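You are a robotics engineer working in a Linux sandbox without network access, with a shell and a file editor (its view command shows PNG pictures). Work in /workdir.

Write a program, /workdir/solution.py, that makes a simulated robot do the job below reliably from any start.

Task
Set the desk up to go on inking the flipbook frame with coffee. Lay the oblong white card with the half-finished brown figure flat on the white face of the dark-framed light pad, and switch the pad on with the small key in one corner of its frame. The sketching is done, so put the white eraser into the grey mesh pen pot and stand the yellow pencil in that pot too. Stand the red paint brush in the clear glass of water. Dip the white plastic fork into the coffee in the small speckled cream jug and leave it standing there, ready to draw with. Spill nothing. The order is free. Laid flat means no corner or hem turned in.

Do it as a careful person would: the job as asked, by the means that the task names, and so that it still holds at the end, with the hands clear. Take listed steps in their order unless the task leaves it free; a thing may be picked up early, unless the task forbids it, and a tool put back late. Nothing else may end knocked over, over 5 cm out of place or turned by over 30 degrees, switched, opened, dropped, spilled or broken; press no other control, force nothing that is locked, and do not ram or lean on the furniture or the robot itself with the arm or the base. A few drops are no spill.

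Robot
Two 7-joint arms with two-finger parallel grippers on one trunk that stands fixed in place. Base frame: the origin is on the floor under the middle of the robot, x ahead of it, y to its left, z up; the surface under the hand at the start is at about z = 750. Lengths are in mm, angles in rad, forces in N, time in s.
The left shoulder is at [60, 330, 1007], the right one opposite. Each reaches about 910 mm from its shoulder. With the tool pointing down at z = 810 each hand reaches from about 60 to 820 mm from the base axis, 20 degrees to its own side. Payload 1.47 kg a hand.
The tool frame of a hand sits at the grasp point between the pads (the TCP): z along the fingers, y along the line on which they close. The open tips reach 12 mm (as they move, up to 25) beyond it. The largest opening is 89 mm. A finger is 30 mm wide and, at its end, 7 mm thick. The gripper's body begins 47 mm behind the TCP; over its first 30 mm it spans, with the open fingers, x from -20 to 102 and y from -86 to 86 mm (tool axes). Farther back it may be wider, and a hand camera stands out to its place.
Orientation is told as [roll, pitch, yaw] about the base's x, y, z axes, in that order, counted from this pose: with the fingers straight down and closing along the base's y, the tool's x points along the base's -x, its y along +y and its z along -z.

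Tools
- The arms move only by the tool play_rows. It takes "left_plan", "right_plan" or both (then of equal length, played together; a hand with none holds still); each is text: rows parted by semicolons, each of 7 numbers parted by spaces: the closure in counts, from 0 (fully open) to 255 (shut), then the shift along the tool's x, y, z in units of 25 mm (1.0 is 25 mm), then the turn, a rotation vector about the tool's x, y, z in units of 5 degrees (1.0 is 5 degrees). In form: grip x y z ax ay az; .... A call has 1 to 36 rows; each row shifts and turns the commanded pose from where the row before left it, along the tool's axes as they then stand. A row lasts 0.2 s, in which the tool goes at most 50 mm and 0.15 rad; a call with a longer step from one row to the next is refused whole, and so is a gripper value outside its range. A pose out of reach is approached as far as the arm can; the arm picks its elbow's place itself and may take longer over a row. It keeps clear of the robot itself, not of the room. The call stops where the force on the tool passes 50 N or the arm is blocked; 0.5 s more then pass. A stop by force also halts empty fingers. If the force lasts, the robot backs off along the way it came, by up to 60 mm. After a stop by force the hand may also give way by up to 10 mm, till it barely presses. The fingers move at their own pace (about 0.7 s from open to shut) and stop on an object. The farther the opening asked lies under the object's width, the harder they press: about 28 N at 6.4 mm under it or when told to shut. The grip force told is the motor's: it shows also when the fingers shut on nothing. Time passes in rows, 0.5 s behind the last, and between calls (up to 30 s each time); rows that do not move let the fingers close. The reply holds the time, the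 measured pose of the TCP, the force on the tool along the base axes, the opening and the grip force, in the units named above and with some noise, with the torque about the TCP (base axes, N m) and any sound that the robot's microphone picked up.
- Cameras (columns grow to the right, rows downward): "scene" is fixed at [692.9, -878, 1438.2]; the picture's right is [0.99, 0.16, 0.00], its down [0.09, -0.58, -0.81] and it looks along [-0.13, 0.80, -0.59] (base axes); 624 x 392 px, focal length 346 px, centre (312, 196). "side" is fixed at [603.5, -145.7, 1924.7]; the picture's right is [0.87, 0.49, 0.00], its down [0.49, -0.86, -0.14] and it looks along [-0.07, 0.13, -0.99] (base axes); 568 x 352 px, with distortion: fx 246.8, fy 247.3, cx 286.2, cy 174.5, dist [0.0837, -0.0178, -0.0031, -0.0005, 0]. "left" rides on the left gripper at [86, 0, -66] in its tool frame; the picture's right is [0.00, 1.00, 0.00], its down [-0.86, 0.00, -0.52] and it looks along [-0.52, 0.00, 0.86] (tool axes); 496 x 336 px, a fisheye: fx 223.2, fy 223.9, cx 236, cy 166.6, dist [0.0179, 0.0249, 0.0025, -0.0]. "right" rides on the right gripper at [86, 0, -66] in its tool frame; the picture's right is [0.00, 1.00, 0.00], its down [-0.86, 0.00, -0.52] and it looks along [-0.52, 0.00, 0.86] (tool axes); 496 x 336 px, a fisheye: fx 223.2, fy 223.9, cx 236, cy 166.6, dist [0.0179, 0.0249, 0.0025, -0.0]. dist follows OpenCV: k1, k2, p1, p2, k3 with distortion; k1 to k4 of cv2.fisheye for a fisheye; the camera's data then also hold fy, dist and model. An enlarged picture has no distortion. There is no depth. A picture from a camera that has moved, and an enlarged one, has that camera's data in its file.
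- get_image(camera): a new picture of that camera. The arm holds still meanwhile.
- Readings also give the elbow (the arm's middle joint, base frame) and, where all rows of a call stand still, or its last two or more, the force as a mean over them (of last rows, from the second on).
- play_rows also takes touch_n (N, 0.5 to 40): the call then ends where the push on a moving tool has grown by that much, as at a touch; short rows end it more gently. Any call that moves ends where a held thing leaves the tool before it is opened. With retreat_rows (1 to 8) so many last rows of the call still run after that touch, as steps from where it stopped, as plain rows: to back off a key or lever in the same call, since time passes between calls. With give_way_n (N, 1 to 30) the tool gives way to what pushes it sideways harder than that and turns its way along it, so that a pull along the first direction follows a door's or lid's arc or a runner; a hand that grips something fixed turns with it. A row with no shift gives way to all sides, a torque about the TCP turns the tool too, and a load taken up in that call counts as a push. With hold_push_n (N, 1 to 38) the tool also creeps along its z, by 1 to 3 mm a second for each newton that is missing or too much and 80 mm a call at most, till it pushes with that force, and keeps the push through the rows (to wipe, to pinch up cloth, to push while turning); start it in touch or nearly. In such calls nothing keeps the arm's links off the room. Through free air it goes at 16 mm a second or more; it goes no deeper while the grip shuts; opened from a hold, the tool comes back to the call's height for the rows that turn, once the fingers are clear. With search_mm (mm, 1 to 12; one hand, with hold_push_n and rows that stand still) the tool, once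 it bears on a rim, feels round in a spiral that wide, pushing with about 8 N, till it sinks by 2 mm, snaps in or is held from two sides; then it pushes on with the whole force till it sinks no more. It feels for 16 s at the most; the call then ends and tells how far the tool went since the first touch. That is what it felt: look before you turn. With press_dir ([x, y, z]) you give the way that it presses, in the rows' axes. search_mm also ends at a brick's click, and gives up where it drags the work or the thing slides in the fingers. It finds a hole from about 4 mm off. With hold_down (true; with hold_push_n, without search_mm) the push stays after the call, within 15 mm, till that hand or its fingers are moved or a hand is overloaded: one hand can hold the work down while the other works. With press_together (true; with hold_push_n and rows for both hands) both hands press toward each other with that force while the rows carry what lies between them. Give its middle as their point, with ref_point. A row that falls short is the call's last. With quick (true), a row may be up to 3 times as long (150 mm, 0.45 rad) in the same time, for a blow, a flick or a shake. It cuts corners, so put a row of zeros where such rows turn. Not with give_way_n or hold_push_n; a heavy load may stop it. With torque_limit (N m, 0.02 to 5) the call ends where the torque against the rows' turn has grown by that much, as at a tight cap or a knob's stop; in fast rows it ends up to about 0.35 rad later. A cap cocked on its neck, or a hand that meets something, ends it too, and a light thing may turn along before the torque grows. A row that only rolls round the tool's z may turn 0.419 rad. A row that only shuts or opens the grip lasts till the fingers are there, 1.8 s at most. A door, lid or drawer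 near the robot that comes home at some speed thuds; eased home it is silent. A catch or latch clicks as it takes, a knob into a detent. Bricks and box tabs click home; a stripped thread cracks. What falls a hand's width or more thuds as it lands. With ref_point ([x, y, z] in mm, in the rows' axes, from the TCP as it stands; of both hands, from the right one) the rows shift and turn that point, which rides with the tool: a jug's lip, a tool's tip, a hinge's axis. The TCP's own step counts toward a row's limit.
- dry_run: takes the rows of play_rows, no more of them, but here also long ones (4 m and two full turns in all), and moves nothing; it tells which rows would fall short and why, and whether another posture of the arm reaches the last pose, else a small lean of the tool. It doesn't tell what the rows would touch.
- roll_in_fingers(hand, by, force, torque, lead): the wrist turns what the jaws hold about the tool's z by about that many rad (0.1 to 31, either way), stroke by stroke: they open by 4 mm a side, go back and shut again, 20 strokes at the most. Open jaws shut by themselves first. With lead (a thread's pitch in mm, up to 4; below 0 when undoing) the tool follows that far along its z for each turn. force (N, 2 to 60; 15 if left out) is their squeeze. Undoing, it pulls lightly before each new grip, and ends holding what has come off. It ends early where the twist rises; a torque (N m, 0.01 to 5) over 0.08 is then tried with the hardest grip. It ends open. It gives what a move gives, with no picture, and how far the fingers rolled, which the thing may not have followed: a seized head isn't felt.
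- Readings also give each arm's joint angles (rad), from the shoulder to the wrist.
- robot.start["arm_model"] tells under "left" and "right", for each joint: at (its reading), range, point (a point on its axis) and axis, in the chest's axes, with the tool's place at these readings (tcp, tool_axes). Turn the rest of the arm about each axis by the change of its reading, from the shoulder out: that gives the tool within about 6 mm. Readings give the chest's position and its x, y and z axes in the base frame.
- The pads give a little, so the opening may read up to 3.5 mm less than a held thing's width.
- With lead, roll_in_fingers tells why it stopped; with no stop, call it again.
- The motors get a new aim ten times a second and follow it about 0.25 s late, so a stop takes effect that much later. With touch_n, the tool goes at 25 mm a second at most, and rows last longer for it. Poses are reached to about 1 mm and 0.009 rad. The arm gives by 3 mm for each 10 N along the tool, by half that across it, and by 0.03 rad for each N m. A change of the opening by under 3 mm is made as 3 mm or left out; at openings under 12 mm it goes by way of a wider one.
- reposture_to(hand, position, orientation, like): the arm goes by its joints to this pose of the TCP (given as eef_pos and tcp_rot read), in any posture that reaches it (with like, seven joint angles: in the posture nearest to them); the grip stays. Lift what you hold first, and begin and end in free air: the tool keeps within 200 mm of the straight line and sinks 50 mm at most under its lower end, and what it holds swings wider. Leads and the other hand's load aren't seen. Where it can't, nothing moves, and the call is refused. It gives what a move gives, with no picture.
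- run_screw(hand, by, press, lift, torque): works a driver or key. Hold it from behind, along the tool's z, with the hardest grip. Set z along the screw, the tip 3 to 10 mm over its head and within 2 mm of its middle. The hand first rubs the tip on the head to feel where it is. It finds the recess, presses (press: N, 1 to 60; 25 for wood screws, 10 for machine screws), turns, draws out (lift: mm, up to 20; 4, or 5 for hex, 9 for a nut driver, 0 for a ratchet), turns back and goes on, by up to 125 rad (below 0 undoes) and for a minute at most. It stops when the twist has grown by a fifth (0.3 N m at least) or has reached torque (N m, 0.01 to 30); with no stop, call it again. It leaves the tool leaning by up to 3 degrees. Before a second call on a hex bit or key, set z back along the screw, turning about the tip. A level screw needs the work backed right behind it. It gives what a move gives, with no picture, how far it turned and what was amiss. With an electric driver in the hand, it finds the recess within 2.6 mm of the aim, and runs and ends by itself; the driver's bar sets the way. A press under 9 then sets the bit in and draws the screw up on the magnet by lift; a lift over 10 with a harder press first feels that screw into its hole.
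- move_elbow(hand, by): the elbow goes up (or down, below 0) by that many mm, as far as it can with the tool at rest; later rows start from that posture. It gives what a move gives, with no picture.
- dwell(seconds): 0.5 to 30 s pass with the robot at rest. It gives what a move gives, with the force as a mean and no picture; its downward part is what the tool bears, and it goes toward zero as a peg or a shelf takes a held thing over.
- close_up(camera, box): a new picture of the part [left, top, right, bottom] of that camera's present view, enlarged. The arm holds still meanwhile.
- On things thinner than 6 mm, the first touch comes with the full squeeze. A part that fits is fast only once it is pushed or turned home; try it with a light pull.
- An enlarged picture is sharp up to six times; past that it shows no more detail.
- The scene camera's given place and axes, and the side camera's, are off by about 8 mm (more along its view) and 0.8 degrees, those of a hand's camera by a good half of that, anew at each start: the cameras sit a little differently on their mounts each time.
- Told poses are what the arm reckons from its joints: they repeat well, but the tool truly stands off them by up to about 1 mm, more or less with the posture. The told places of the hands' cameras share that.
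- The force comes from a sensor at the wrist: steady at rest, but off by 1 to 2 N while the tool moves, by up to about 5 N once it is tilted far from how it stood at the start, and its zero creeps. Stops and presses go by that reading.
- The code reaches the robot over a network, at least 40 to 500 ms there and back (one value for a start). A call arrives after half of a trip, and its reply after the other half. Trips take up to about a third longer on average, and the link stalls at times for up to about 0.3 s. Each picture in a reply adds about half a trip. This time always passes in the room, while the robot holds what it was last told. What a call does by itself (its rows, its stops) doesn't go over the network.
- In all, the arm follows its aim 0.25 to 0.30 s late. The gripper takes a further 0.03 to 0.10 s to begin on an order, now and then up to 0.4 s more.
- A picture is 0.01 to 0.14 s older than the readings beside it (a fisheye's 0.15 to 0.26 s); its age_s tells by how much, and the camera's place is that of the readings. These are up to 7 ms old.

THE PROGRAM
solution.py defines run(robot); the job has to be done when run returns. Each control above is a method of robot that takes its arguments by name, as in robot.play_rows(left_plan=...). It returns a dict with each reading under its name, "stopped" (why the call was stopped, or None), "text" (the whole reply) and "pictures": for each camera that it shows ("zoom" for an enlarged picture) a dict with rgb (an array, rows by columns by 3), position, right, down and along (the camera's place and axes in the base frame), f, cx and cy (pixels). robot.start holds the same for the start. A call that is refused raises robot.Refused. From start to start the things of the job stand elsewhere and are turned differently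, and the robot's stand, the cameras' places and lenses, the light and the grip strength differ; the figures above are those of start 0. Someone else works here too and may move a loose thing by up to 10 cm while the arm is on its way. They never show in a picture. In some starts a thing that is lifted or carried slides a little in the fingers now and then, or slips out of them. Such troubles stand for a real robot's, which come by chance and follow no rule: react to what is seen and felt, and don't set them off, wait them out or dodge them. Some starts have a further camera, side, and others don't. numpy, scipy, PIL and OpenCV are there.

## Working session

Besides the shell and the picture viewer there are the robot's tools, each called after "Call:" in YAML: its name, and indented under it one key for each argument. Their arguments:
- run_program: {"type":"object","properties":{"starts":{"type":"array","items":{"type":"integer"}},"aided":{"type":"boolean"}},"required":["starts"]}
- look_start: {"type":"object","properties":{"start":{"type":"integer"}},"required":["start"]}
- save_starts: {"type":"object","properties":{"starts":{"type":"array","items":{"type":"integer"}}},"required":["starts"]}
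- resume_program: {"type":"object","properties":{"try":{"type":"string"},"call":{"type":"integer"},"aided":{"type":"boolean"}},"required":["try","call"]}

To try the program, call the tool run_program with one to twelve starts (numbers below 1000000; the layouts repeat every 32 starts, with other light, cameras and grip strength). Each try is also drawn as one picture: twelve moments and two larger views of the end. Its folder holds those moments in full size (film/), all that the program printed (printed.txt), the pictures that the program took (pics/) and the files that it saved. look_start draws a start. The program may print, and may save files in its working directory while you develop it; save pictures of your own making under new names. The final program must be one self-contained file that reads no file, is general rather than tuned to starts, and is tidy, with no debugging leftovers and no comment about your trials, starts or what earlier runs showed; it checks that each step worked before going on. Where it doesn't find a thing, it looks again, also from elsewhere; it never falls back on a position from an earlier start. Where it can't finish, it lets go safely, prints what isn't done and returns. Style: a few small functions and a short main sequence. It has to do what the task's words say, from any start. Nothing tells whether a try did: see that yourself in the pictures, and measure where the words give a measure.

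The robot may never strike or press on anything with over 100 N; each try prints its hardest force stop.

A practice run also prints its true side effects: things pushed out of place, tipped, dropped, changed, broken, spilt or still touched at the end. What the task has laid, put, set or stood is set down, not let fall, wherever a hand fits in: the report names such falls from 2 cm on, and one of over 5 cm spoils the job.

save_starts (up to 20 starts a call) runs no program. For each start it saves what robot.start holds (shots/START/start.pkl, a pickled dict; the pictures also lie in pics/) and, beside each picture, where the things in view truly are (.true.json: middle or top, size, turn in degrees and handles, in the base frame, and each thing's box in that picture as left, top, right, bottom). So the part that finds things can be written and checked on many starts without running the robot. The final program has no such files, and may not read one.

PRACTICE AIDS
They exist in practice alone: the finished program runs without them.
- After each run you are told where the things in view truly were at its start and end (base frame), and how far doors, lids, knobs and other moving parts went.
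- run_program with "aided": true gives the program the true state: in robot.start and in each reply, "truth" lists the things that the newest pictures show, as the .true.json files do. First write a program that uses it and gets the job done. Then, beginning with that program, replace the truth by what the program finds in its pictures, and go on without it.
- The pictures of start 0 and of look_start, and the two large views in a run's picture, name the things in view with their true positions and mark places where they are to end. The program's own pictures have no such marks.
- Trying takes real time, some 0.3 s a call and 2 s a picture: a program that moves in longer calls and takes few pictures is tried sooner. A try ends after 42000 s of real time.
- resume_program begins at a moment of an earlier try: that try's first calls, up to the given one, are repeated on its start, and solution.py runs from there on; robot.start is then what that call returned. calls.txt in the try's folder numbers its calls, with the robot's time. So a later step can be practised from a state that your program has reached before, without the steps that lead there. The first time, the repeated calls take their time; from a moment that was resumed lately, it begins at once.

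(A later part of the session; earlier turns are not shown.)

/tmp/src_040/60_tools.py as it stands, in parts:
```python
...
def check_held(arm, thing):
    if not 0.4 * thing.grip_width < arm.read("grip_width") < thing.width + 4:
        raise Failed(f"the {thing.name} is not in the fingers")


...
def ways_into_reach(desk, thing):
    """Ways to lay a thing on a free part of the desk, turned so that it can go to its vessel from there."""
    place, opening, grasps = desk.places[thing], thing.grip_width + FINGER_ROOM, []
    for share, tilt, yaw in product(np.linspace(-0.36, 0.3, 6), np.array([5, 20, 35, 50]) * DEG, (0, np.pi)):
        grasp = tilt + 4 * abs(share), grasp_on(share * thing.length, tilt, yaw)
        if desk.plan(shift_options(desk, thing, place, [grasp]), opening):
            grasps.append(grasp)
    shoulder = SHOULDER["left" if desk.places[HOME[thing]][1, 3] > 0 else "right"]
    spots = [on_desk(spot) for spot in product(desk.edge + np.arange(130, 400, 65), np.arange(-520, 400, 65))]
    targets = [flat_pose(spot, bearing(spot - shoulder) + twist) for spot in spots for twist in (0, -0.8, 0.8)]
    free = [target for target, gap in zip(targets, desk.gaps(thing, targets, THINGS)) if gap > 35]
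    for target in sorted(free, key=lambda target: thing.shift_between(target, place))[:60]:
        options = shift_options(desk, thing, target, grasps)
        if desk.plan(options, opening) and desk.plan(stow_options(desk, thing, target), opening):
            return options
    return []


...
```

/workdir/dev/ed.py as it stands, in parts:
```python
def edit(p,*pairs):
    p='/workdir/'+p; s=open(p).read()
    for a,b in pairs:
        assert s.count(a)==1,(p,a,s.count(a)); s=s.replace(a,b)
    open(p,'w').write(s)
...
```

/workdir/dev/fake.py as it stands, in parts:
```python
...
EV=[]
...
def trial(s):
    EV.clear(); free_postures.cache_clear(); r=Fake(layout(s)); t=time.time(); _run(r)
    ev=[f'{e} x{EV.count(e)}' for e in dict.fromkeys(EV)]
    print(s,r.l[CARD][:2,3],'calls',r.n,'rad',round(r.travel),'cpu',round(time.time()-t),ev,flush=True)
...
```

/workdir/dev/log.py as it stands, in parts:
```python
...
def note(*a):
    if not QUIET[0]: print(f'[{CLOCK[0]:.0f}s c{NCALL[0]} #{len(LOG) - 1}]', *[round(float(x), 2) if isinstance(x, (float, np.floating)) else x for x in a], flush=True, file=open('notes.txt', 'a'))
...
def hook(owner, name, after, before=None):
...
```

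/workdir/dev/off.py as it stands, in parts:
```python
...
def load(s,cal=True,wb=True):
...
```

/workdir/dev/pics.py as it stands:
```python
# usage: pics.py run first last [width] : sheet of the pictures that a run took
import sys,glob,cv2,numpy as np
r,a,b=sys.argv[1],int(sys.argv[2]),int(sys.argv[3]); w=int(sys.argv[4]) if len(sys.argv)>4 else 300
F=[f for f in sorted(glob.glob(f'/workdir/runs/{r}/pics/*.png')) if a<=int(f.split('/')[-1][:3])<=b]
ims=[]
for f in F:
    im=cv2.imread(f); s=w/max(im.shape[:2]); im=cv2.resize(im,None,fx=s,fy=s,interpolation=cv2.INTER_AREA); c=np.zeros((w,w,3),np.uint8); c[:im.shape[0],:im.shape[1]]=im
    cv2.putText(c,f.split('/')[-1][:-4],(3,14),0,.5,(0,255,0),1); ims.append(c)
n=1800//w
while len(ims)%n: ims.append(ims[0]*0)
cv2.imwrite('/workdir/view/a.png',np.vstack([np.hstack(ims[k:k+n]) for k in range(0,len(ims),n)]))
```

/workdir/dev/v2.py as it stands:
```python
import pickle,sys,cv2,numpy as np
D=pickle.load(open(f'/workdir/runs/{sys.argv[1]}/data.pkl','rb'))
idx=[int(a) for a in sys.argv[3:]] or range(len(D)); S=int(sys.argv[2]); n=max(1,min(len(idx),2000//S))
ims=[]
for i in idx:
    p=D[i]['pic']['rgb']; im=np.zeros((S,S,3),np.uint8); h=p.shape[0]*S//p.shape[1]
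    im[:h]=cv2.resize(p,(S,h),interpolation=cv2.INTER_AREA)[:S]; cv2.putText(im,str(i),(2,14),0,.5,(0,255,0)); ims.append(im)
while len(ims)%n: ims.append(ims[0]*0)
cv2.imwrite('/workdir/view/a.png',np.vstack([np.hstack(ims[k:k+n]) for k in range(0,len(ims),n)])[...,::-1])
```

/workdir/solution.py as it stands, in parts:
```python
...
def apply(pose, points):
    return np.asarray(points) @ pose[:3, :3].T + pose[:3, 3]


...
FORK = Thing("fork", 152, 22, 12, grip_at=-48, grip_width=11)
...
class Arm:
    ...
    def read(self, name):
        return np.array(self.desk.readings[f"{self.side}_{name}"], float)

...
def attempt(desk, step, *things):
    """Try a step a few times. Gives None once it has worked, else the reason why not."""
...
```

View /workdir/view/a.png

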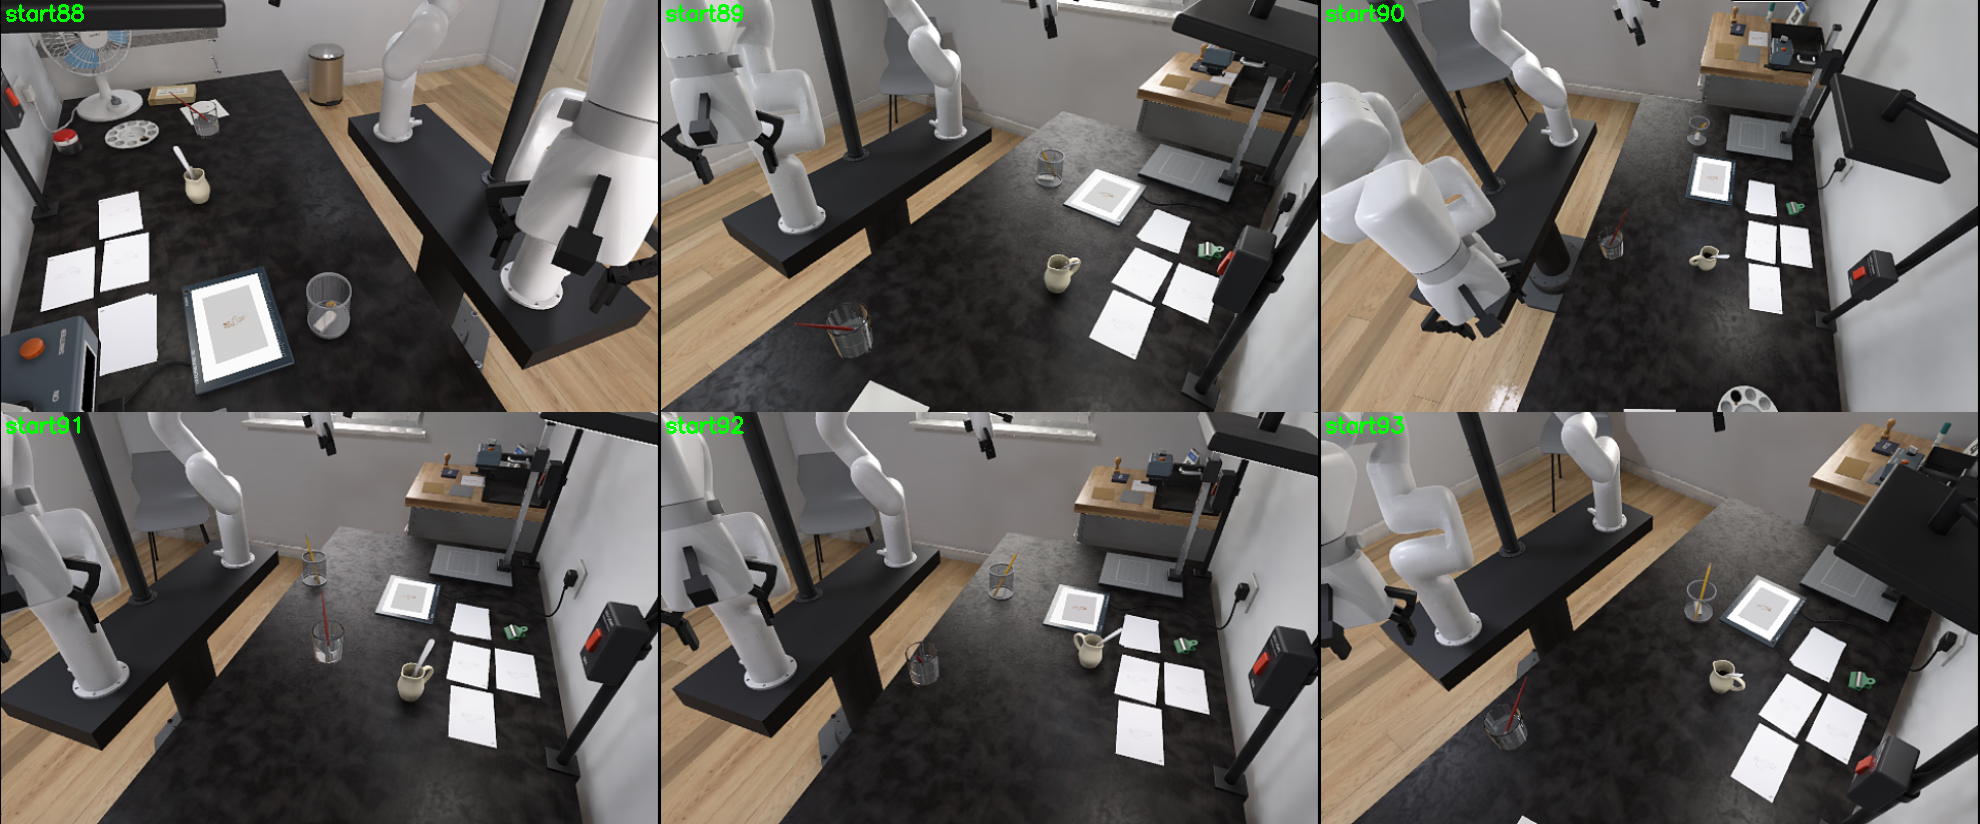

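Call:
run_program:
  starts: [94,95,110,130,107,128]

```text
start 94: the program ran to its end; ended at 551 s after 362 calls; force stops 0; side effects: none; picture: runs/042_start94/film.png
truly, at the start (base frame, mm): half-inked card middle [660.0, 30.0, 750.0], its own corners [[612.0, 106.0, 750.0], [612.0, -46.0, 750.0], [708.0, -46.0, 750.0], [708.0, 106.0, 750.0]], 100% lying open; light pad face top [725.0, 270.0, 759.0], turned -90.0 degrees; eraser middle [492.0, 45.0, 755.0], turned -36.0 degrees; pen pot middle [563.0, 315.0, 799.0], turned 84.0 degrees; pencil middle [779.0, -28.0, 754.0], turned -49.0 degrees; paint brush middle [727.0, -400.0, 753.0], turned 49.0 degrees; rinsing glass middle [523.0, -397.0, 796.0], turned -100.0 degrees; stained plastic fork middle [789.0, -200.0, 756.0], turned -42.0 degrees; small coffee jug middle [662.0, -190.0, 790.0], turned -119.0 degrees; light pad middle [725.0, 270.0, 754.0], turned -90.0 degrees
truly, at the end (base frame, mm): half-inked card middle [724.0, 270.0, 759.0], its own corners [[673.0, 344.0, 759.0], [679.0, 192.0, 759.0], [775.0, 196.0, 759.0], [770.0, 348.0, 759.0]], 100% lying open; light pad face top [725.0, 270.0, 759.0], turned -90.0 degrees; light pad power key middle [803.0, 167.0, 759.0], slid to -0.0 (shut 0.0, open 2.0); eraser middle [568.0, 323.0, 759.0], turned -111.0 degrees; pen pot middle [564.0, 315.0, 799.0], turned 83.0 degrees; pencil middle [556.0, 331.0, 827.0], turned -65.0 degrees; paint brush middle [524.0, -371.0, 834.0], turned 88.0 degrees; rinsing glass middle [523.0, -397.0, 796.0], turned -100.0 degrees; stained plastic fork middle [678.0, -194.0, 822.0], turned -61.0 degrees; small coffee jug middle [662.0, -190.0, 790.0], turned -119.0 degrees
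truly, parts that move: lens flap turns from 0 (shut) to 150 (open) degrees: 0 at the start, 0 to 0 on the way, 0 at the end; shutter button slides from 0 (shut) to 3 (open) mm: -0 at the start, -0 to -0 on the way, -0 at the end; camera power dial turns from 0 (shut) to 60 (open) degrees: 0 at the start, 0 to 0 on the way, 0 at the end; camera carriage slides from -160 (shut) to 40 (open) mm: -0.1 at the start, -0.1 to -0.1 on the way, -0.1 at the end; light pad power key slides from 0 (shut) to 2 (open) mm: -0 at the start, -0 to 1 on the way, -0 at the end; key lamp switch turns from -8 (shut) to 8 (open) degrees: 8 at the start, 8 to 8 on the way, 8 at the end; green clip tab turns from 0 (shut) to 32 (open) degrees: -0 at the start, -0 to -0 on the way, -0 at the end; desk fan speed dial turns from 0 (shut) to 120 (open) degrees: 0 at the start, 0 to 0 on the way, 0 at the end

start 95: the program ran to its end; ended at 616 s after 342 calls; force stops 0; side effects: none; picture: runs/042_start95/film.png
truly, at the start (base frame, mm): half-inked card middle [510.0, 30.0, 750.0], its own corners [[462.0, 106.0, 750.0], [462.0, -46.0, 750.0], [558.0, -46.0, 750.0], [558.0, 106.0, 750.0]], 100% lying open; light pad face top [575.0, 270.0, 759.0], turned -90.0 degrees; eraser middle [336.0, -174.0, 755.0], turned 53.0 degrees; pen pot middle [262.0, 269.0, 799.0], turned 32.0 degrees; pencil middle [429.0, -90.0, 754.0], turned -161.0 degrees; paint brush middle [913.0, -289.0, 753.0], turned -1.0 degrees; rinsing glass middle [263.0, -434.0, 796.0], turned -77.0 degrees; stained plastic fork middle [228.0, -62.0, 756.0], turned 102.0 degrees; small coffee jug middle [442.0, -254.0, 790.0], turned 37.0 degrees; light pad middle [575.0, 270.0, 754.0],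 turned -90.0 degrees
truly, at the end (base frame, mm): half-inked card middle [573.0, 270.0, 759.0], its own corners [[525.0, 346.0, 759.0], [525.0, 194.0, 759.0], [621.0, 194.0, 759.0], [622.0, 346.0, 759.0]], 100% lying open; light pad face top [575.0, 270.0, 759.0], turned -90.0 degrees; light pad power key middle [653.0, 167.0, 759.0], slid to -0.0 (shut 0.0, open 2.0); eraser middle [261.0, 278.0, 759.0], turned 85.0 degrees; pen pot middle [260.0, 268.0, 799.0], turned 32.0 degrees; pencil middle [267.0, 283.0, 825.0], turned 45.0 degrees; paint brush middle [245.0, -454.0, 834.0], turned -121.0 degrees; rinsing glass middle [263.0, -434.0, 796.0], turned -77.0 degrees; stained plastic fork middle [429.0, -244.0, 822.0], turned 91.0 degrees; small coffee jug middle [442.0, -254.0, 790.0], turned 37.0 degrees; lens flap middle [717.0, 550.0, 1081.0], turned to 0.0 degrees (shut 0.0, open 150.0); shutter button middle [722.0, 522.0, 1159.0], slid to -0.0 (shut 0.0, open 3.0); camera power dial middle [722.0, 578.0, 1165.0], turned to 0.0 degrees (shut 0.0, open 60.0); camera carriage middle [758.0, 549.0, 1131.0], slid to -0.1 (shut -160.0, open 40.0); paper napkin middle [520.0, -600.0, 750.0], its own corners [[443.0, -550.0, 750.0], [470.0, -677.0, 750.0], [597.0, -650.0, 751.0], [570.0, -523.0, 751.0]], 100% lying open
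truly, parts that move: lens flap turns from 0 (shut) to 150 (open) degrees: 0 at the start, 0 to 0 on the way, 0 at the end; shutter button slides from 0 (shut) to 3 (open) mm: -0 at the start, -0 to -0 on the way, -0 at the end; camera carriage slides from -160 (shut) to 40 (open) mm: -0.1 at the start, -0.1 to -0.1 on the way, -0.1 at the end; camera power dial turns from 0 (shut) to 60 (open) degrees: 0 at the start, 0 to 0 on the way, 0 at the end; light pad power key slides from 0 (shut) to 2 (open) mm: -0 at the start, -0 to 0.9 on the way, -0 at the end; key lamp switch turns from -8 (shut) to 8 (open) degrees: 8 at the start, 8 to 8 on the way, 8 at the end; green clip tab turns from 0 (shut) to 32 (open) degrees: -0 at the start, -0 to -0 on the way, -0 at the end; dial turns from 0 (shut) to 355 (open) degrees: 0 at the start, 0 to 0 on the way, 0 at the end

start 110: the program ran to its end; ended at 486 s after 299 calls; force stops 0; side effects: none; picture: runs/042_start110/film.png
truly, at the start (base frame, mm): half-inked card middle [510.0, 30.0, 750.0], its own corners [[462.0, 106.0, 750.0], [462.0, -46.0, 750.0], [558.0, -46.0, 750.0], [558.0, 106.0, 750.0]], 100% lying open; light pad face top [575.0, 270.0, 759.0], turned -90.0 degrees; eraser middle [258.0, 4.0, 755.0], turned 27.0 degrees; pen pot middle [358.0, 343.0, 799.0], turned -150.0 degrees; pencil middle [372.0, 116.0, 754.0], turned 33.0 degrees; paint brush middle [780.0, -333.0, 753.0], turned -126.0 degrees; rinsing glass middle [447.0, -454.0, 796.0], turned 6.0 degrees; stained plastic fork middle [583.0, -59.0, 756.0], turned 131.0 degrees; small coffee jug middle [598.0, -252.0, 790.0], turned -6.0 degrees; light pad middle [575.0, 270.0, 754.0], turned -90.0 degrees
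truly, at the end (base frame, mm): half-inked card middle [579.0, 270.0, 759.0], its own corners [[525.0, 342.0, 759.0], [537.0, 190.0, 759.0], [633.0, 198.0, 759.0], [621.0, 350.0, 759.0]], 100% lying open; light pad face top [575.0, 270.0, 759.0], turned -90.0 degrees; light pad power key middle [653.0, 167.0, 759.0], slid to -0.0 (shut 0.0, open 2.0); eraser middle [365.0, 348.0, 759.0], turned 39.0 degrees; pen pot middle [358.0, 341.0, 799.0], turned -149.0 degrees; pencil middle [355.0, 357.0, 825.0], turned 86.0 degrees; paint brush middle [457.0, -478.0, 834.0], turned -61.0 degrees; rinsing glass middle [447.0, -454.0, 796.0], turned 6.0 degrees; stained plastic fork middle [575.0, -234.0, 822.0], turned 120.0 degrees; small coffee jug middle [598.0, -252.0, 790.0], turned -6.0 degrees; paper napkin middle [520.0, -600.0, 750.0], its own corners [[443.0, -550.0, 750.0], [470.0, -677.0, 750.0], [597.0, -650.0, 751.0], [570.0, -523.0, 751.0]], 100% lying open
truly, parts that move: light pad power key slides from 0 (shut) to 2 (open) mm: -0 at the start, -0 to 1.1 on the way, -0 at the end; lens flap turns from 0 (shut) to 150 (open) degrees: 0 at the start, 0 to 0 on the way, 0 at the end; camera carriage slides from -160 (shut) to 40 (open) mm: -0.1 at the start, -0.1 to -0.1 on the way, -0.1 at the end; key lamp switch turns from -8 (shut) to 8 (open) degrees: 8 at the start, 8 to 8 on the way, 8 at the end; desk fan vanes turns from 0 (shut) to 180 (open) degrees: 0 at the start, 0 to 0 on the way, 0 at the end; dial turns from 0 (shut) to 355 (open) degrees: 0 at the start, 0 to 0 on the way, 0 at the end; green clip tab turns from 0 (shut) to 32 (open) degrees: -0 at the start, -0 to -0 on the way, -0 at the end; desk fan speed dial turns from 0 (shut) to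 120 (open) degrees: 0 at the start, 0 to 0 on the way, 0 at the end

start 130: the program ran to its end; ended at 726 s after 338 calls; force stops 0; side effects: none; picture: runs/042_start130/film.png
truly, at the start (base frame, mm): half-inked card middle [660.0, -70.0, 750.0], its own corners [[611.0, 5.0, 750.0], [613.0, -147.0, 750.0], [709.0, -146.0, 750.0], [708.0, 6.0, 750.0]], 100% lying open; light pad face top [725.0, 170.0, 759.0], turned -90.0 degrees; eraser middle [569.0, 30.0, 755.0], turned 21.0 degrees; pen pot middle [505.0, 118.0, 799.0], turned -152.0 degrees; pencil middle [570.0, -93.0, 754.0], turned -149.0 degrees; paint brush middle [617.0, -552.0, 753.0], turned -134.0 degrees; rinsing glass middle [409.0, -506.0, 796.0], turned -50.0 degrees; stained plastic fork middle [848.0, -272.0, 756.0], turned -1.0 degrees; small coffee jug middle [680.0, -410.0, 790.0], turned -98.0 degrees
truly, at the end (base frame, mm): half-inked card middle [726.0, 171.0, 759.0], its own corners [[683.0, 250.0, 759.0], [672.0, 98.0, 759.0], [768.0, 91.0, 759.0], [779.0, 243.0, 759.0]], 100% lying open; light pad face top [725.0, 170.0, 759.0], turned -90.0 degrees; light pad power key middle [803.0, 67.0, 759.0], slid to -0.0 (shut 0.0, open 2.0); eraser middle [513.0, 123.0, 759.0], turned -166.0 degrees; pen pot middle [504.0, 121.0, 799.0], turned -153.0 degrees; pencil middle [495.0, 108.0, 826.0], turned -112.0 degrees; paint brush middle [406.0, -532.0, 835.0], turned -92.0 degrees; rinsing glass middle [409.0, -506.0, 796.0], turned -50.0 degrees; stained plastic fork middle [682.0, -414.0, 822.0], turned -89.0 degrees; small coffee jug middle [680.0, -410.0, 790.0], turned -98.0 degrees
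truly, parts that move: lens flap turns from 0 (shut) to 150 (open) degrees: 0 at the start, 0 to 0 on the way, 0 at the end; shutter button slides from 0 (shut) to 3 (open) mm: -0 at the start, -0 to -0 on the way, -0 at the end; camera power dial turns from 0 (shut) to 60 (open) degrees: 0 at the start, 0 to 0 on the way, 0 at the end; camera carriage slides from -160 (shut) to 40 (open) mm: -0.1 at the start, -0.1 to -0.1 on the way, -0.1 at the end; light pad power key slides from 0 (shut) to 2 (open) mm: -0 at the start, -0 to 0.8 on the way, -0 at the end; key lamp switch turns from -8 (shut) to 8 (open) degrees: 8 at the start, 8 to 8 on the way, 8 at the end; green clip tab turns from 0 (shut) to 32 (open) degrees: -0 at the start, -0 to -0 on the way, -0 at the end; desk fan speed dial turns from 0 (shut) to 120 (open) degrees: 0 at the start, 0 to 0 on the way, 0 at the end

start 107: the program ran to its end; ended at 803 s after 499 calls; force stops 0; side effects: none; picture: runs/042_start107/film.png
truly, at the start (base frame, mm): half-inked card middle [710.0, -72.0, 750.0], its own corners [[660.0, 3.0, 750.0], [664.0, -149.0, 750.0], [760.0, -147.0, 750.0], [757.0, 6.0, 750.0]], 100% lying open; light pad face top [775.0, 170.0, 759.0], turned -90.0 degrees; eraser middle [634.0, -114.0, 755.0], turned -71.0 degrees; pen pot middle [695.0, 359.0, 799.0], turned -46.0 degrees; pencil middle [600.0, -18.0, 754.0], turned 10.0 degrees; paint brush middle [796.0, -412.0, 753.0], turned -157.0 degrees; rinsing glass middle [726.0, -278.0, 796.0], turned -2.0 degrees; stained plastic fork middle [582.0, -366.0, 756.0], turned -86.0 degrees; small coffee jug middle [841.0, -149.0, 790.0], turned -143.0 degrees
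truly, at the end (base frame, mm): half-inked card middle [775.0, 173.0, 759.0], its own corners [[726.0, 249.0, 759.0], [727.0, 96.0, 759.0], [824.0, 97.0, 759.0], [823.0, 249.0, 759.0]], 100% lying open; light pad face top [775.0, 170.0, 759.0], turned -90.0 degrees; light pad power key middle [853.0, 67.0, 759.0], slid to -0.0 (shut 0.0, open 2.0); eraser middle [691.0, 370.0, 774.0], turned -90.0 degrees; pen pot middle [692.0, 359.0, 799.0], turned -46.0 degrees; pencil middle [706.0, 347.0, 828.0], turned 147.0 degrees; paint brush middle [740.0, -300.0, 834.0], turned -59.0 degrees; rinsing glass middle [726.0, -278.0, 796.0], turned -2.0 degrees; stained plastic fork middle [585.0, -254.0, 757.0], turned -120.0 degrees; small coffee jug middle [841.0, -149.0, 790.0], turned -143.0 degrees
truly, parts that move: lens flap turns from 0 (shut) to 150 (open) degrees: 0 at the start, 0 to 0 on the way, 0 at the end; camera power dial turns from 0 (shut) to 60 (open) degrees: 0 at the start, 0 to 0 on the way, 0 at the end; camera carriage slides from -160 (shut) to 40 (open) mm: -0.1 at the start, -0.1 to -0.1 on the way, -0.1 at the end; light pad power key slides from 0 (shut) to 2 (open) mm: -0 at the start, -0 to 1 on the way, -0 at the end; key lamp switch turns from -8 (shut) to 8 (open) degrees: 8 at the start, 8 to 8 on the way, 8 at the end; green clip tab turns from 0 (shut) to 32 (open) degrees: -0 at the start, -0 to -0 on the way, -0 at the end; dial turns from 0 (shut) to 355 (open) degrees: 0 at the start, 0 to 0 on the way, 0 at the end
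Setback: the fork is not in the fingers
Setback: the fork is not in the fingers
Setback: the fork is not in the fingers
Setback: the fork is not in the fingers
Setback: the fork is not in the fingers
Setback: the fork is not in the fingers
Setback: the fork is not in the fingers
Setback: the fork is not in the fingers
Setback: the fork is not in the fingers
Setback: the fork is not in the fingers
Not done: putting the fork into the jug (the fork is not in the fingers).

start 128: the program ran to its end; ended at 529 s after 315 calls; force stops 0; side effects: none; picture: runs/042_start128/film.png
truly, at the start (base frame, mm): half-inked card middle [660.0, -20.0, 750.0], its own corners [[612.0, 56.0, 750.0], [612.0, -96.0, 750.0], [708.0, -96.0, 750.0], [708.0, 56.0, 750.0]], 100% lying open; light pad face top [725.0, 220.0, 759.0], turned -90.0 degrees; eraser middle [389.0, -54.0, 755.0], turned -15.0 degrees; pen pot middle [577.0, 370.0, 799.0], turned -101.0 degrees; pencil middle [398.0, 59.0, 754.0], turned -48.0 degrees; paint brush middle [690.0, -473.0, 753.0], turned 3.0 degrees; rinsing glass middle [525.0, -449.0, 796.0], turned 51.0 degrees; stained plastic fork middle [612.0, -108.0, 756.0], turned -54.0 degrees; small coffee jug middle [790.0, -223.0, 790.0], turned -104.0 degrees
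truly, at the end (base frame, mm): half-inked card middle [726.0, 222.0, 759.0], its own corners [[678.0, 298.0, 759.0], [678.0, 146.0, 759.0], [774.0, 146.0, 759.0], [774.0, 298.0, 759.0]], 100% lying open; light pad face top [725.0, 220.0, 759.0], turned -90.0 degrees; light pad power key middle [803.0, 117.0, 759.0], slid to -0.0 (shut 0.0, open 2.0); eraser middle [568.0, 376.0, 773.0], turned -38.0 degrees; pen pot middle [577.0, 370.0, 799.0], turned -101.0 degrees; pencil middle [589.0, 359.0, 826.0], turned -66.0 degrees; paint brush middle [508.0, -429.0, 834.0], turned 123.0 degrees; rinsing glass middle [525.0, -449.0, 796.0], turned 51.0 degrees; stained plastic fork middle [810.0, -218.0, 822.0], turned -29.0 degrees; small coffee jug middle [790.0, -223.0, 790.0], turned -104.0 degrees
truly, parts that move: light pad power key slides from 0 (shut) to 2 (open) mm: -0 at the start, -0 to 0.6 on the way, -0 at the end; lens flap turns from 0 (shut) to 150 (open) degrees: 0 at the start, 0 to 0 on the way, 0 at the end; shutter button slides from 0 (shut) to 3 (open) mm: -0 at the start, -0 to -0 on the way, -0 at the end; camera power dial turns from 0 (shut) to 60 (open) degrees: 0 at the start, 0 to 0 on the way, 0 at the end; camera carriage slides from -160 (shut) to 40 (open) mm: -0.1 at the start, -0.1 to -0.1 on the way, -0.1 at the end; key lamp switch turns from -8 (shut) to 8 (open) degrees: 8 at the start, 8 to 8 on the way, 8 at the end; green clip tab turns from 0 (shut) to 32 (open) degrees: -0 at the start, -0 to -0 on the way, -0 at the end; fill lamp switch turns from -8 (shut) to 8 (open) degrees: 8 at the start, 8 to 8 on the way, 8 at the end
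```

```bash
cd /workdir; python dev/pics.py 042_start107 108 200 300; sed -n 112,165p runs/042_start107/calls.txt | awk '{printf "%s %s %s; ",$1,$2,substr($4,1,5)}'
```

```text
112 204.1 play_; 113 205.9 repos; 114 207.2 play_; 115 208.4 dwell; 116 208.6 close; 117 211.2 repos; 118 212.3 dwell; 119 212.5 close; 120 217.6 repos; 121 217.7 dry_r; 122 218.9 dwell; 123 219.0 get_i; 124 220.7 play_; 125 222.6 play_; 126 223.7 dwell; 127 224.6 play_; 128 225.5 play_; 129 226.3 play_; 130 227.2 play_; 131 228.1 play_; 132 228.9 play_; 133 230.4 play_; 134 231.5 play_; 135 232.6 play_; 136 238.2 play_; 137 241.1 repos; 138 242.6 play_; 139 243.7 dwell; 140 243.9 close; 141 246.5 repos; 142 247.6 dwell; 143 247.8 close; 144 252.8 repos; 145 253.0 dry_r; 146 254.2 dwell; 147 254.4 get_i; 148 256.0 play_; 149 257.9 play_; 150 259.1 dwell; 151 259.9 play_; 152 260.8 play_; 153 261.7 play_; 154 262.6 play_; 155 263.4 play_; 156 264.3 play_; 157 265.3 play_; 158 266.8 play_; 159 267.9 play_; 160 268.9 play_; 161 274.6 play_; 162 277.5 repos; 163 279.0 play_; 164 280.1 dwell; 165 280.3 close; 
```

View /workdir/view/a.png

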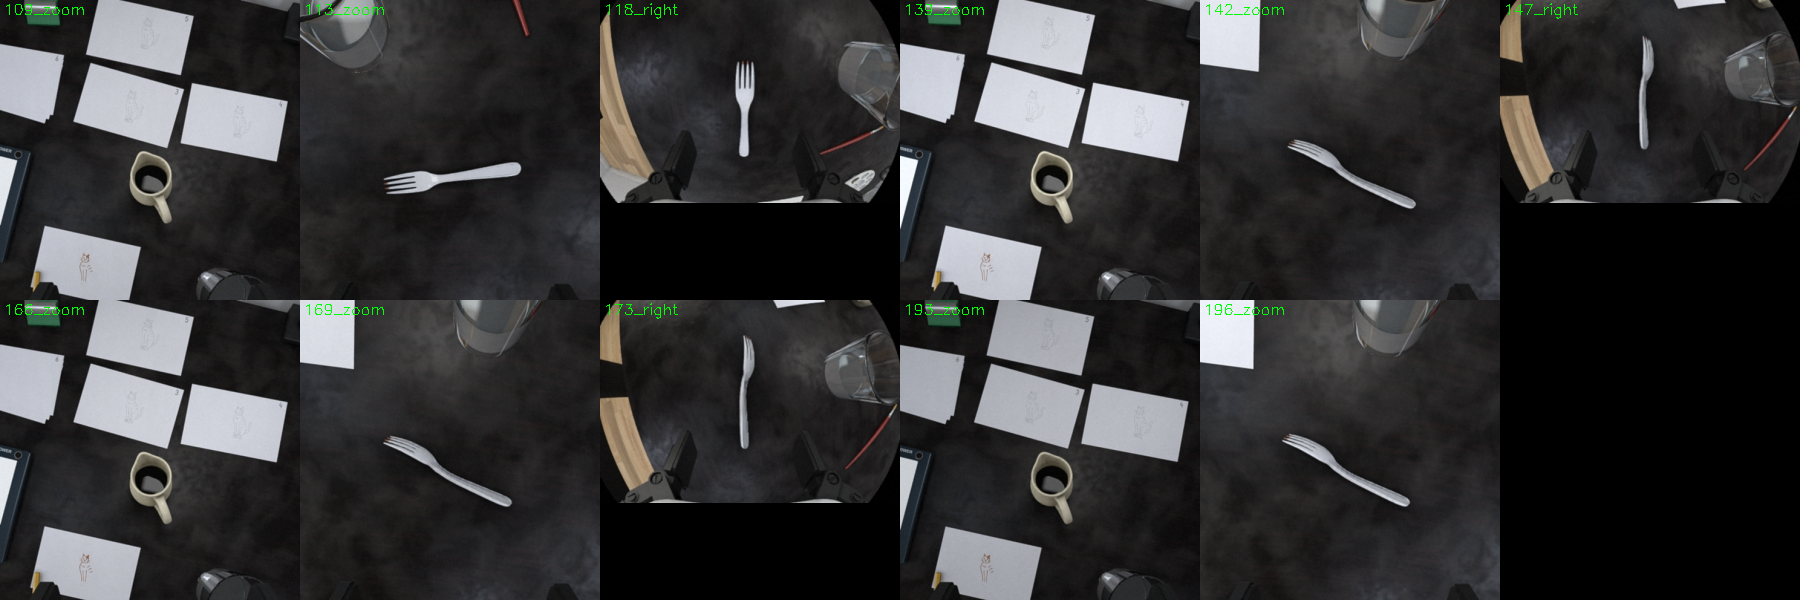

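```bash
cd /workdir && python - <<'E'
exec(open('/workdir/dev/ed.py').read())
edit('src/60_tools.py',('''    if not 0.4 * thing.grip_width < arm.read("grip_width") < thing.width + 4:
''','''    least = 1.0 if thing is FORK else 0.4 * thing.grip_width  # a fork on its side is held by its flat faces
    if not least < arm.read("grip_width") < thing.width + 4:
'''))
E
dev/build.sh log; cat dev/stage.py >> solution.py; cat >> solution.py <<'E'

def experiment(desk):
    note('=== fork', attempt(desk, stow, FORK))
E
```

```text
1622 solution.py
```

Call:
resume_program:
  try: "042_start107"
  call: 119

```text
start 107: the program ran to its end; ended at 346 s after 76 calls; force stops 0; side effects: none; picture: runs/043_start107/film.png
truly, at the start (base frame, mm): half-inked card middle [710.0, -72.0, 750.0], its own corners [[660.0, 3.0, 750.0], [664.0, -149.0, 750.0], [760.0, -147.0, 750.0], [757.0, 6.0, 750.0]], 100% lying open; light pad face top [775.0, 170.0, 759.0], turned -90.0 degrees; eraser middle [634.0, -114.0, 755.0], turned -71.0 degrees; pen pot middle [695.0, 359.0, 799.0], turned -46.0 degrees; pencil middle [600.0, -18.0, 754.0], turned 10.0 degrees; paint brush middle [796.0, -412.0, 753.0], turned -157.0 degrees; rinsing glass middle [726.0, -278.0, 796.0], turned -2.0 degrees; stained plastic fork middle [582.0, -366.0, 756.0], turned -86.0 degrees; small coffee jug middle [841.0, -149.0, 790.0], turned -143.0 degrees
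truly, at the end (base frame, mm): half-inked card middle [710.0, -72.0, 750.0], its own corners [[660.0, 3.0, 750.0], [664.0, -149.0, 750.0], [760.0, -147.0, 750.0], [757.0, 6.0, 750.0]], 100% lying open; light pad face top [775.0, 170.0, 759.0], turned -90.0 degrees; light pad power key middle [853.0, 67.0, 759.0], slid to -0.0 (shut 0.0, open 2.0); eraser middle [691.0, 370.0, 774.0], turned -90.0 degrees; pen pot middle [692.0, 359.0, 799.0], turned -46.0 degrees; pencil middle [600.0, -18.0, 754.0], turned 10.0 degrees; paint brush middle [796.0, -412.0, 753.0], turned -157.0 degrees; rinsing glass middle [726.0, -278.0, 796.0], turned -2.0 degrees; stained plastic fork middle [865.0, -134.0, 828.0], turned -14.0 degrees; small coffee jug middle [838.0, -147.0, 790.0], turned -137.0 degrees; pencil sketch card middle [972.0, -75.0, 750.0], its own corners [[926.0, 3.0, 750.0], [921.0, -150.0, 750.0], [1017.0, -153.0, 750.0], [1023.0, -1.0, 750.0]], 100% lying open; pencil sketch card middle [986.0, -242.0, 750.0], its own corners [[934.0, -169.0, 750.0], [942.0, -321.0, 750.0], [1038.0, -316.0, 750.0], [1030.0, -164.0, 750.0]], 100% lying open; key lamp switch middle [1104.0, -310.0, 1055.0], turned to 8.0 degrees (shut -8.0, open 8.0); light pad middle [775.0, 170.0, 754.0], turned -90.0 degrees; pencil sketch card middle [1085.0, -65.0, 750.0], its own corners [[1035.0, 10.0, 750.0], [1039.0, -143.0, 750.0], [1135.0, -140.0, 750.0], [1131.0, 12.0, 750.0]], 100% lying open; blank card middle [965.0, 120.0, 750.0], its own corners [[921.0, 198.0, 750.0], [913.0, 46.0, 750.0], [1009.0, 41.0, 750.0], [1017.0, 193.0, 750.0]], 100% lying open
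truly, parts that move: lens flap turns from 0 (shut) to 150 (open) degrees: 0 at the start, 0 to 0 on the way, 0 at the end; camera power dial turns from 0 (shut) to 60 (open) degrees: 0 at the start, 0 to 0 on the way, 0 at the end; camera carriage slides from -160 (shut) to 40 (open) mm: -0.1 at the start, -0.1 to -0.1 on the way, -0.1 at the end; key lamp switch turns from -8 (shut) to 8 (open) degrees: 8 at the start, 8 to 8 on the way, 8 at the end; green clip tab turns from 0 (shut) to 32 (open) degrees: -0 at the start, -0 to -0 on the way, -0 at the end; light pad power key slides from 0 (shut) to 2 (open) mm: -0 at the start, -0 to -0 on the way, -0 at the end
```

```bash
cd /workdir && tail -n 14 runs/043_start107/notes.txt | cut -c1-130; python - <<'E'
import pickle,os
n=len(pickle.load(open('/workdir/runs/043_start107/data.pkl','rb')))
os.system(f'python /workdir/dev/v2.py 043_start107 500 {n-3} {n-2} {n-1}')
E
```

```text
[298s c47 #14] find fork locate 0.49 [ 573.8 -264.2   73. ] 
[303s c49 #14] PLAN ('carry_home', 'fork') right tilt 28.0 pen 2.9 [ 0.4  0.3 -0.6  2.2  0.9  0.9 -2.1]
[304s c51 #15] find fork confirm 0.51 [ 574.2 -260.8   72.8] 
[308s c53 #15]   move touch_down  [ 0.2  0.7 -0.6] F [-0.6  0.6 -0.2] w 33.5
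[314s c60 #15]   settle -0.12
[316s c61 #15]   move pick_up  [-0.1 -0.8  0.5] F [-0.4 -0.1  3.3] w 4.0
[323s c64 #16] find jug confirm 0.01 [ 895.4 -131.6 -146.5] 
[330s c66 #16]   move stand_in  [-1.1  0.9 -0.2] F [0.1 0.8 0.7] w 4.0
[332s c67 #16]   move stand_in touch [-1.1  0.7 13.1] F [-0.5  0.5  0. ] w 4.0
[333s c69 #17] find jug confirm 0.08 [ 847.  -135.6 -133.3] 
[336s c70 #17]   move stand_in  [-0.4  0.3  0.5] F [-0.4  0.7  0.1] w 4.0
[345s c76 #18] find jug locate 0.46 [ 849.6 -135.8 -143.6] 
[345s c76 #18] is_home fork True
[345s c76 #18] === fork None
```

View /workdir/view/a.png

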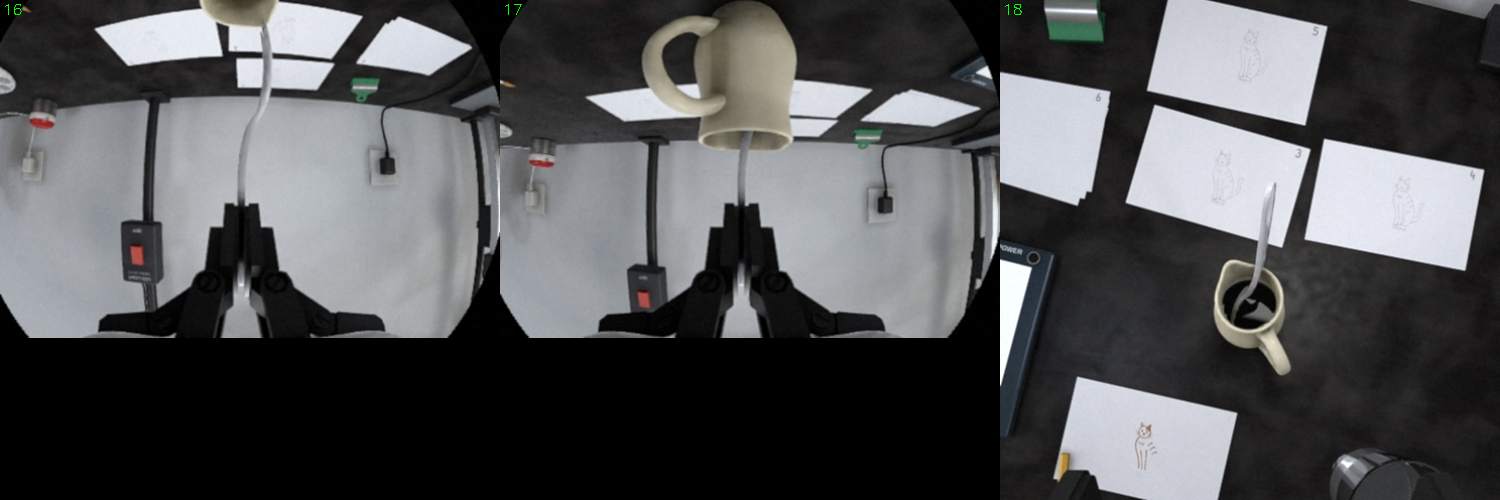

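```bash
cd /workdir && python - <<'E'
exec(open('/workdir/dev/ed.py').read())
edit('src/60_tools.py',('least = 1.0 if','least = 1.5 if'),
('''    for share, tilt, yaw in product(np.linspace(-0.36, 0.3, 6)''','''    best_share = -0.25 if thing is FORK else 0.0  # a fork is held more steadily by its broad handle than by its neck
    for share, tilt, yaw in product(np.linspace(-0.36, 0.3, 6)'''),
('tilt + 4 * abs(share), grasp_on','tilt + 4 * abs(share - best_share), grasp_on'))
E
dev/build.sh final; awk 'length>120{print FILENAME": "FNR}' solution.py; cp solution.py /tmp/sol_044.py
cat > /tmp/f.py <<'E'
exec(open('/workdir/dev/fake.py').read().split("if __name__")[0])
hook(globals(),'pick_up',None,lambda d,a,t,tool:t is FORK and EV.append('at %.0f'%apply(np.linalg.inv(d.places[t])@tool,(-15,0,25))[0]))
for s in (2,11,13,25,29,30): trial(s)
E
python /tmp/f.py
```

```text
1564 solution.py
2 [660.2 -70.5] calls 156 rad 85 cpu 26 ['bring eraser x1', 'bring fork x1', 'at 5 x1', 'at -48 x1']
11 [710.2 -71.8] calls 147 rad 78 cpu 22 ['bring fork x1', 'at -35 x1', 'at -48 x1']
13 [610. -20.] calls 180 rad 97 cpu 20 ['lift_ pen pot x1', 'bring fork x1', 'at -35 x1', 'at -48 x1']
25 [660.  30.] calls 168 rad 70 cpu 19 ['bring fork x1', 'at -35 x1', 'at -48 x1']
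29 [660.  30.] calls 195 rad 92 cpu 23 ['lift_ pen pot x1', 'bring fork x1', 'at -15 x1', 'at -48 x1', 'bring brush x1']
30 [660.  30.] calls 165 rad 66 cpu 29 ['bring brush x1', 'bring fork x1', 'at -35 x1', 'at -48 x1']
```

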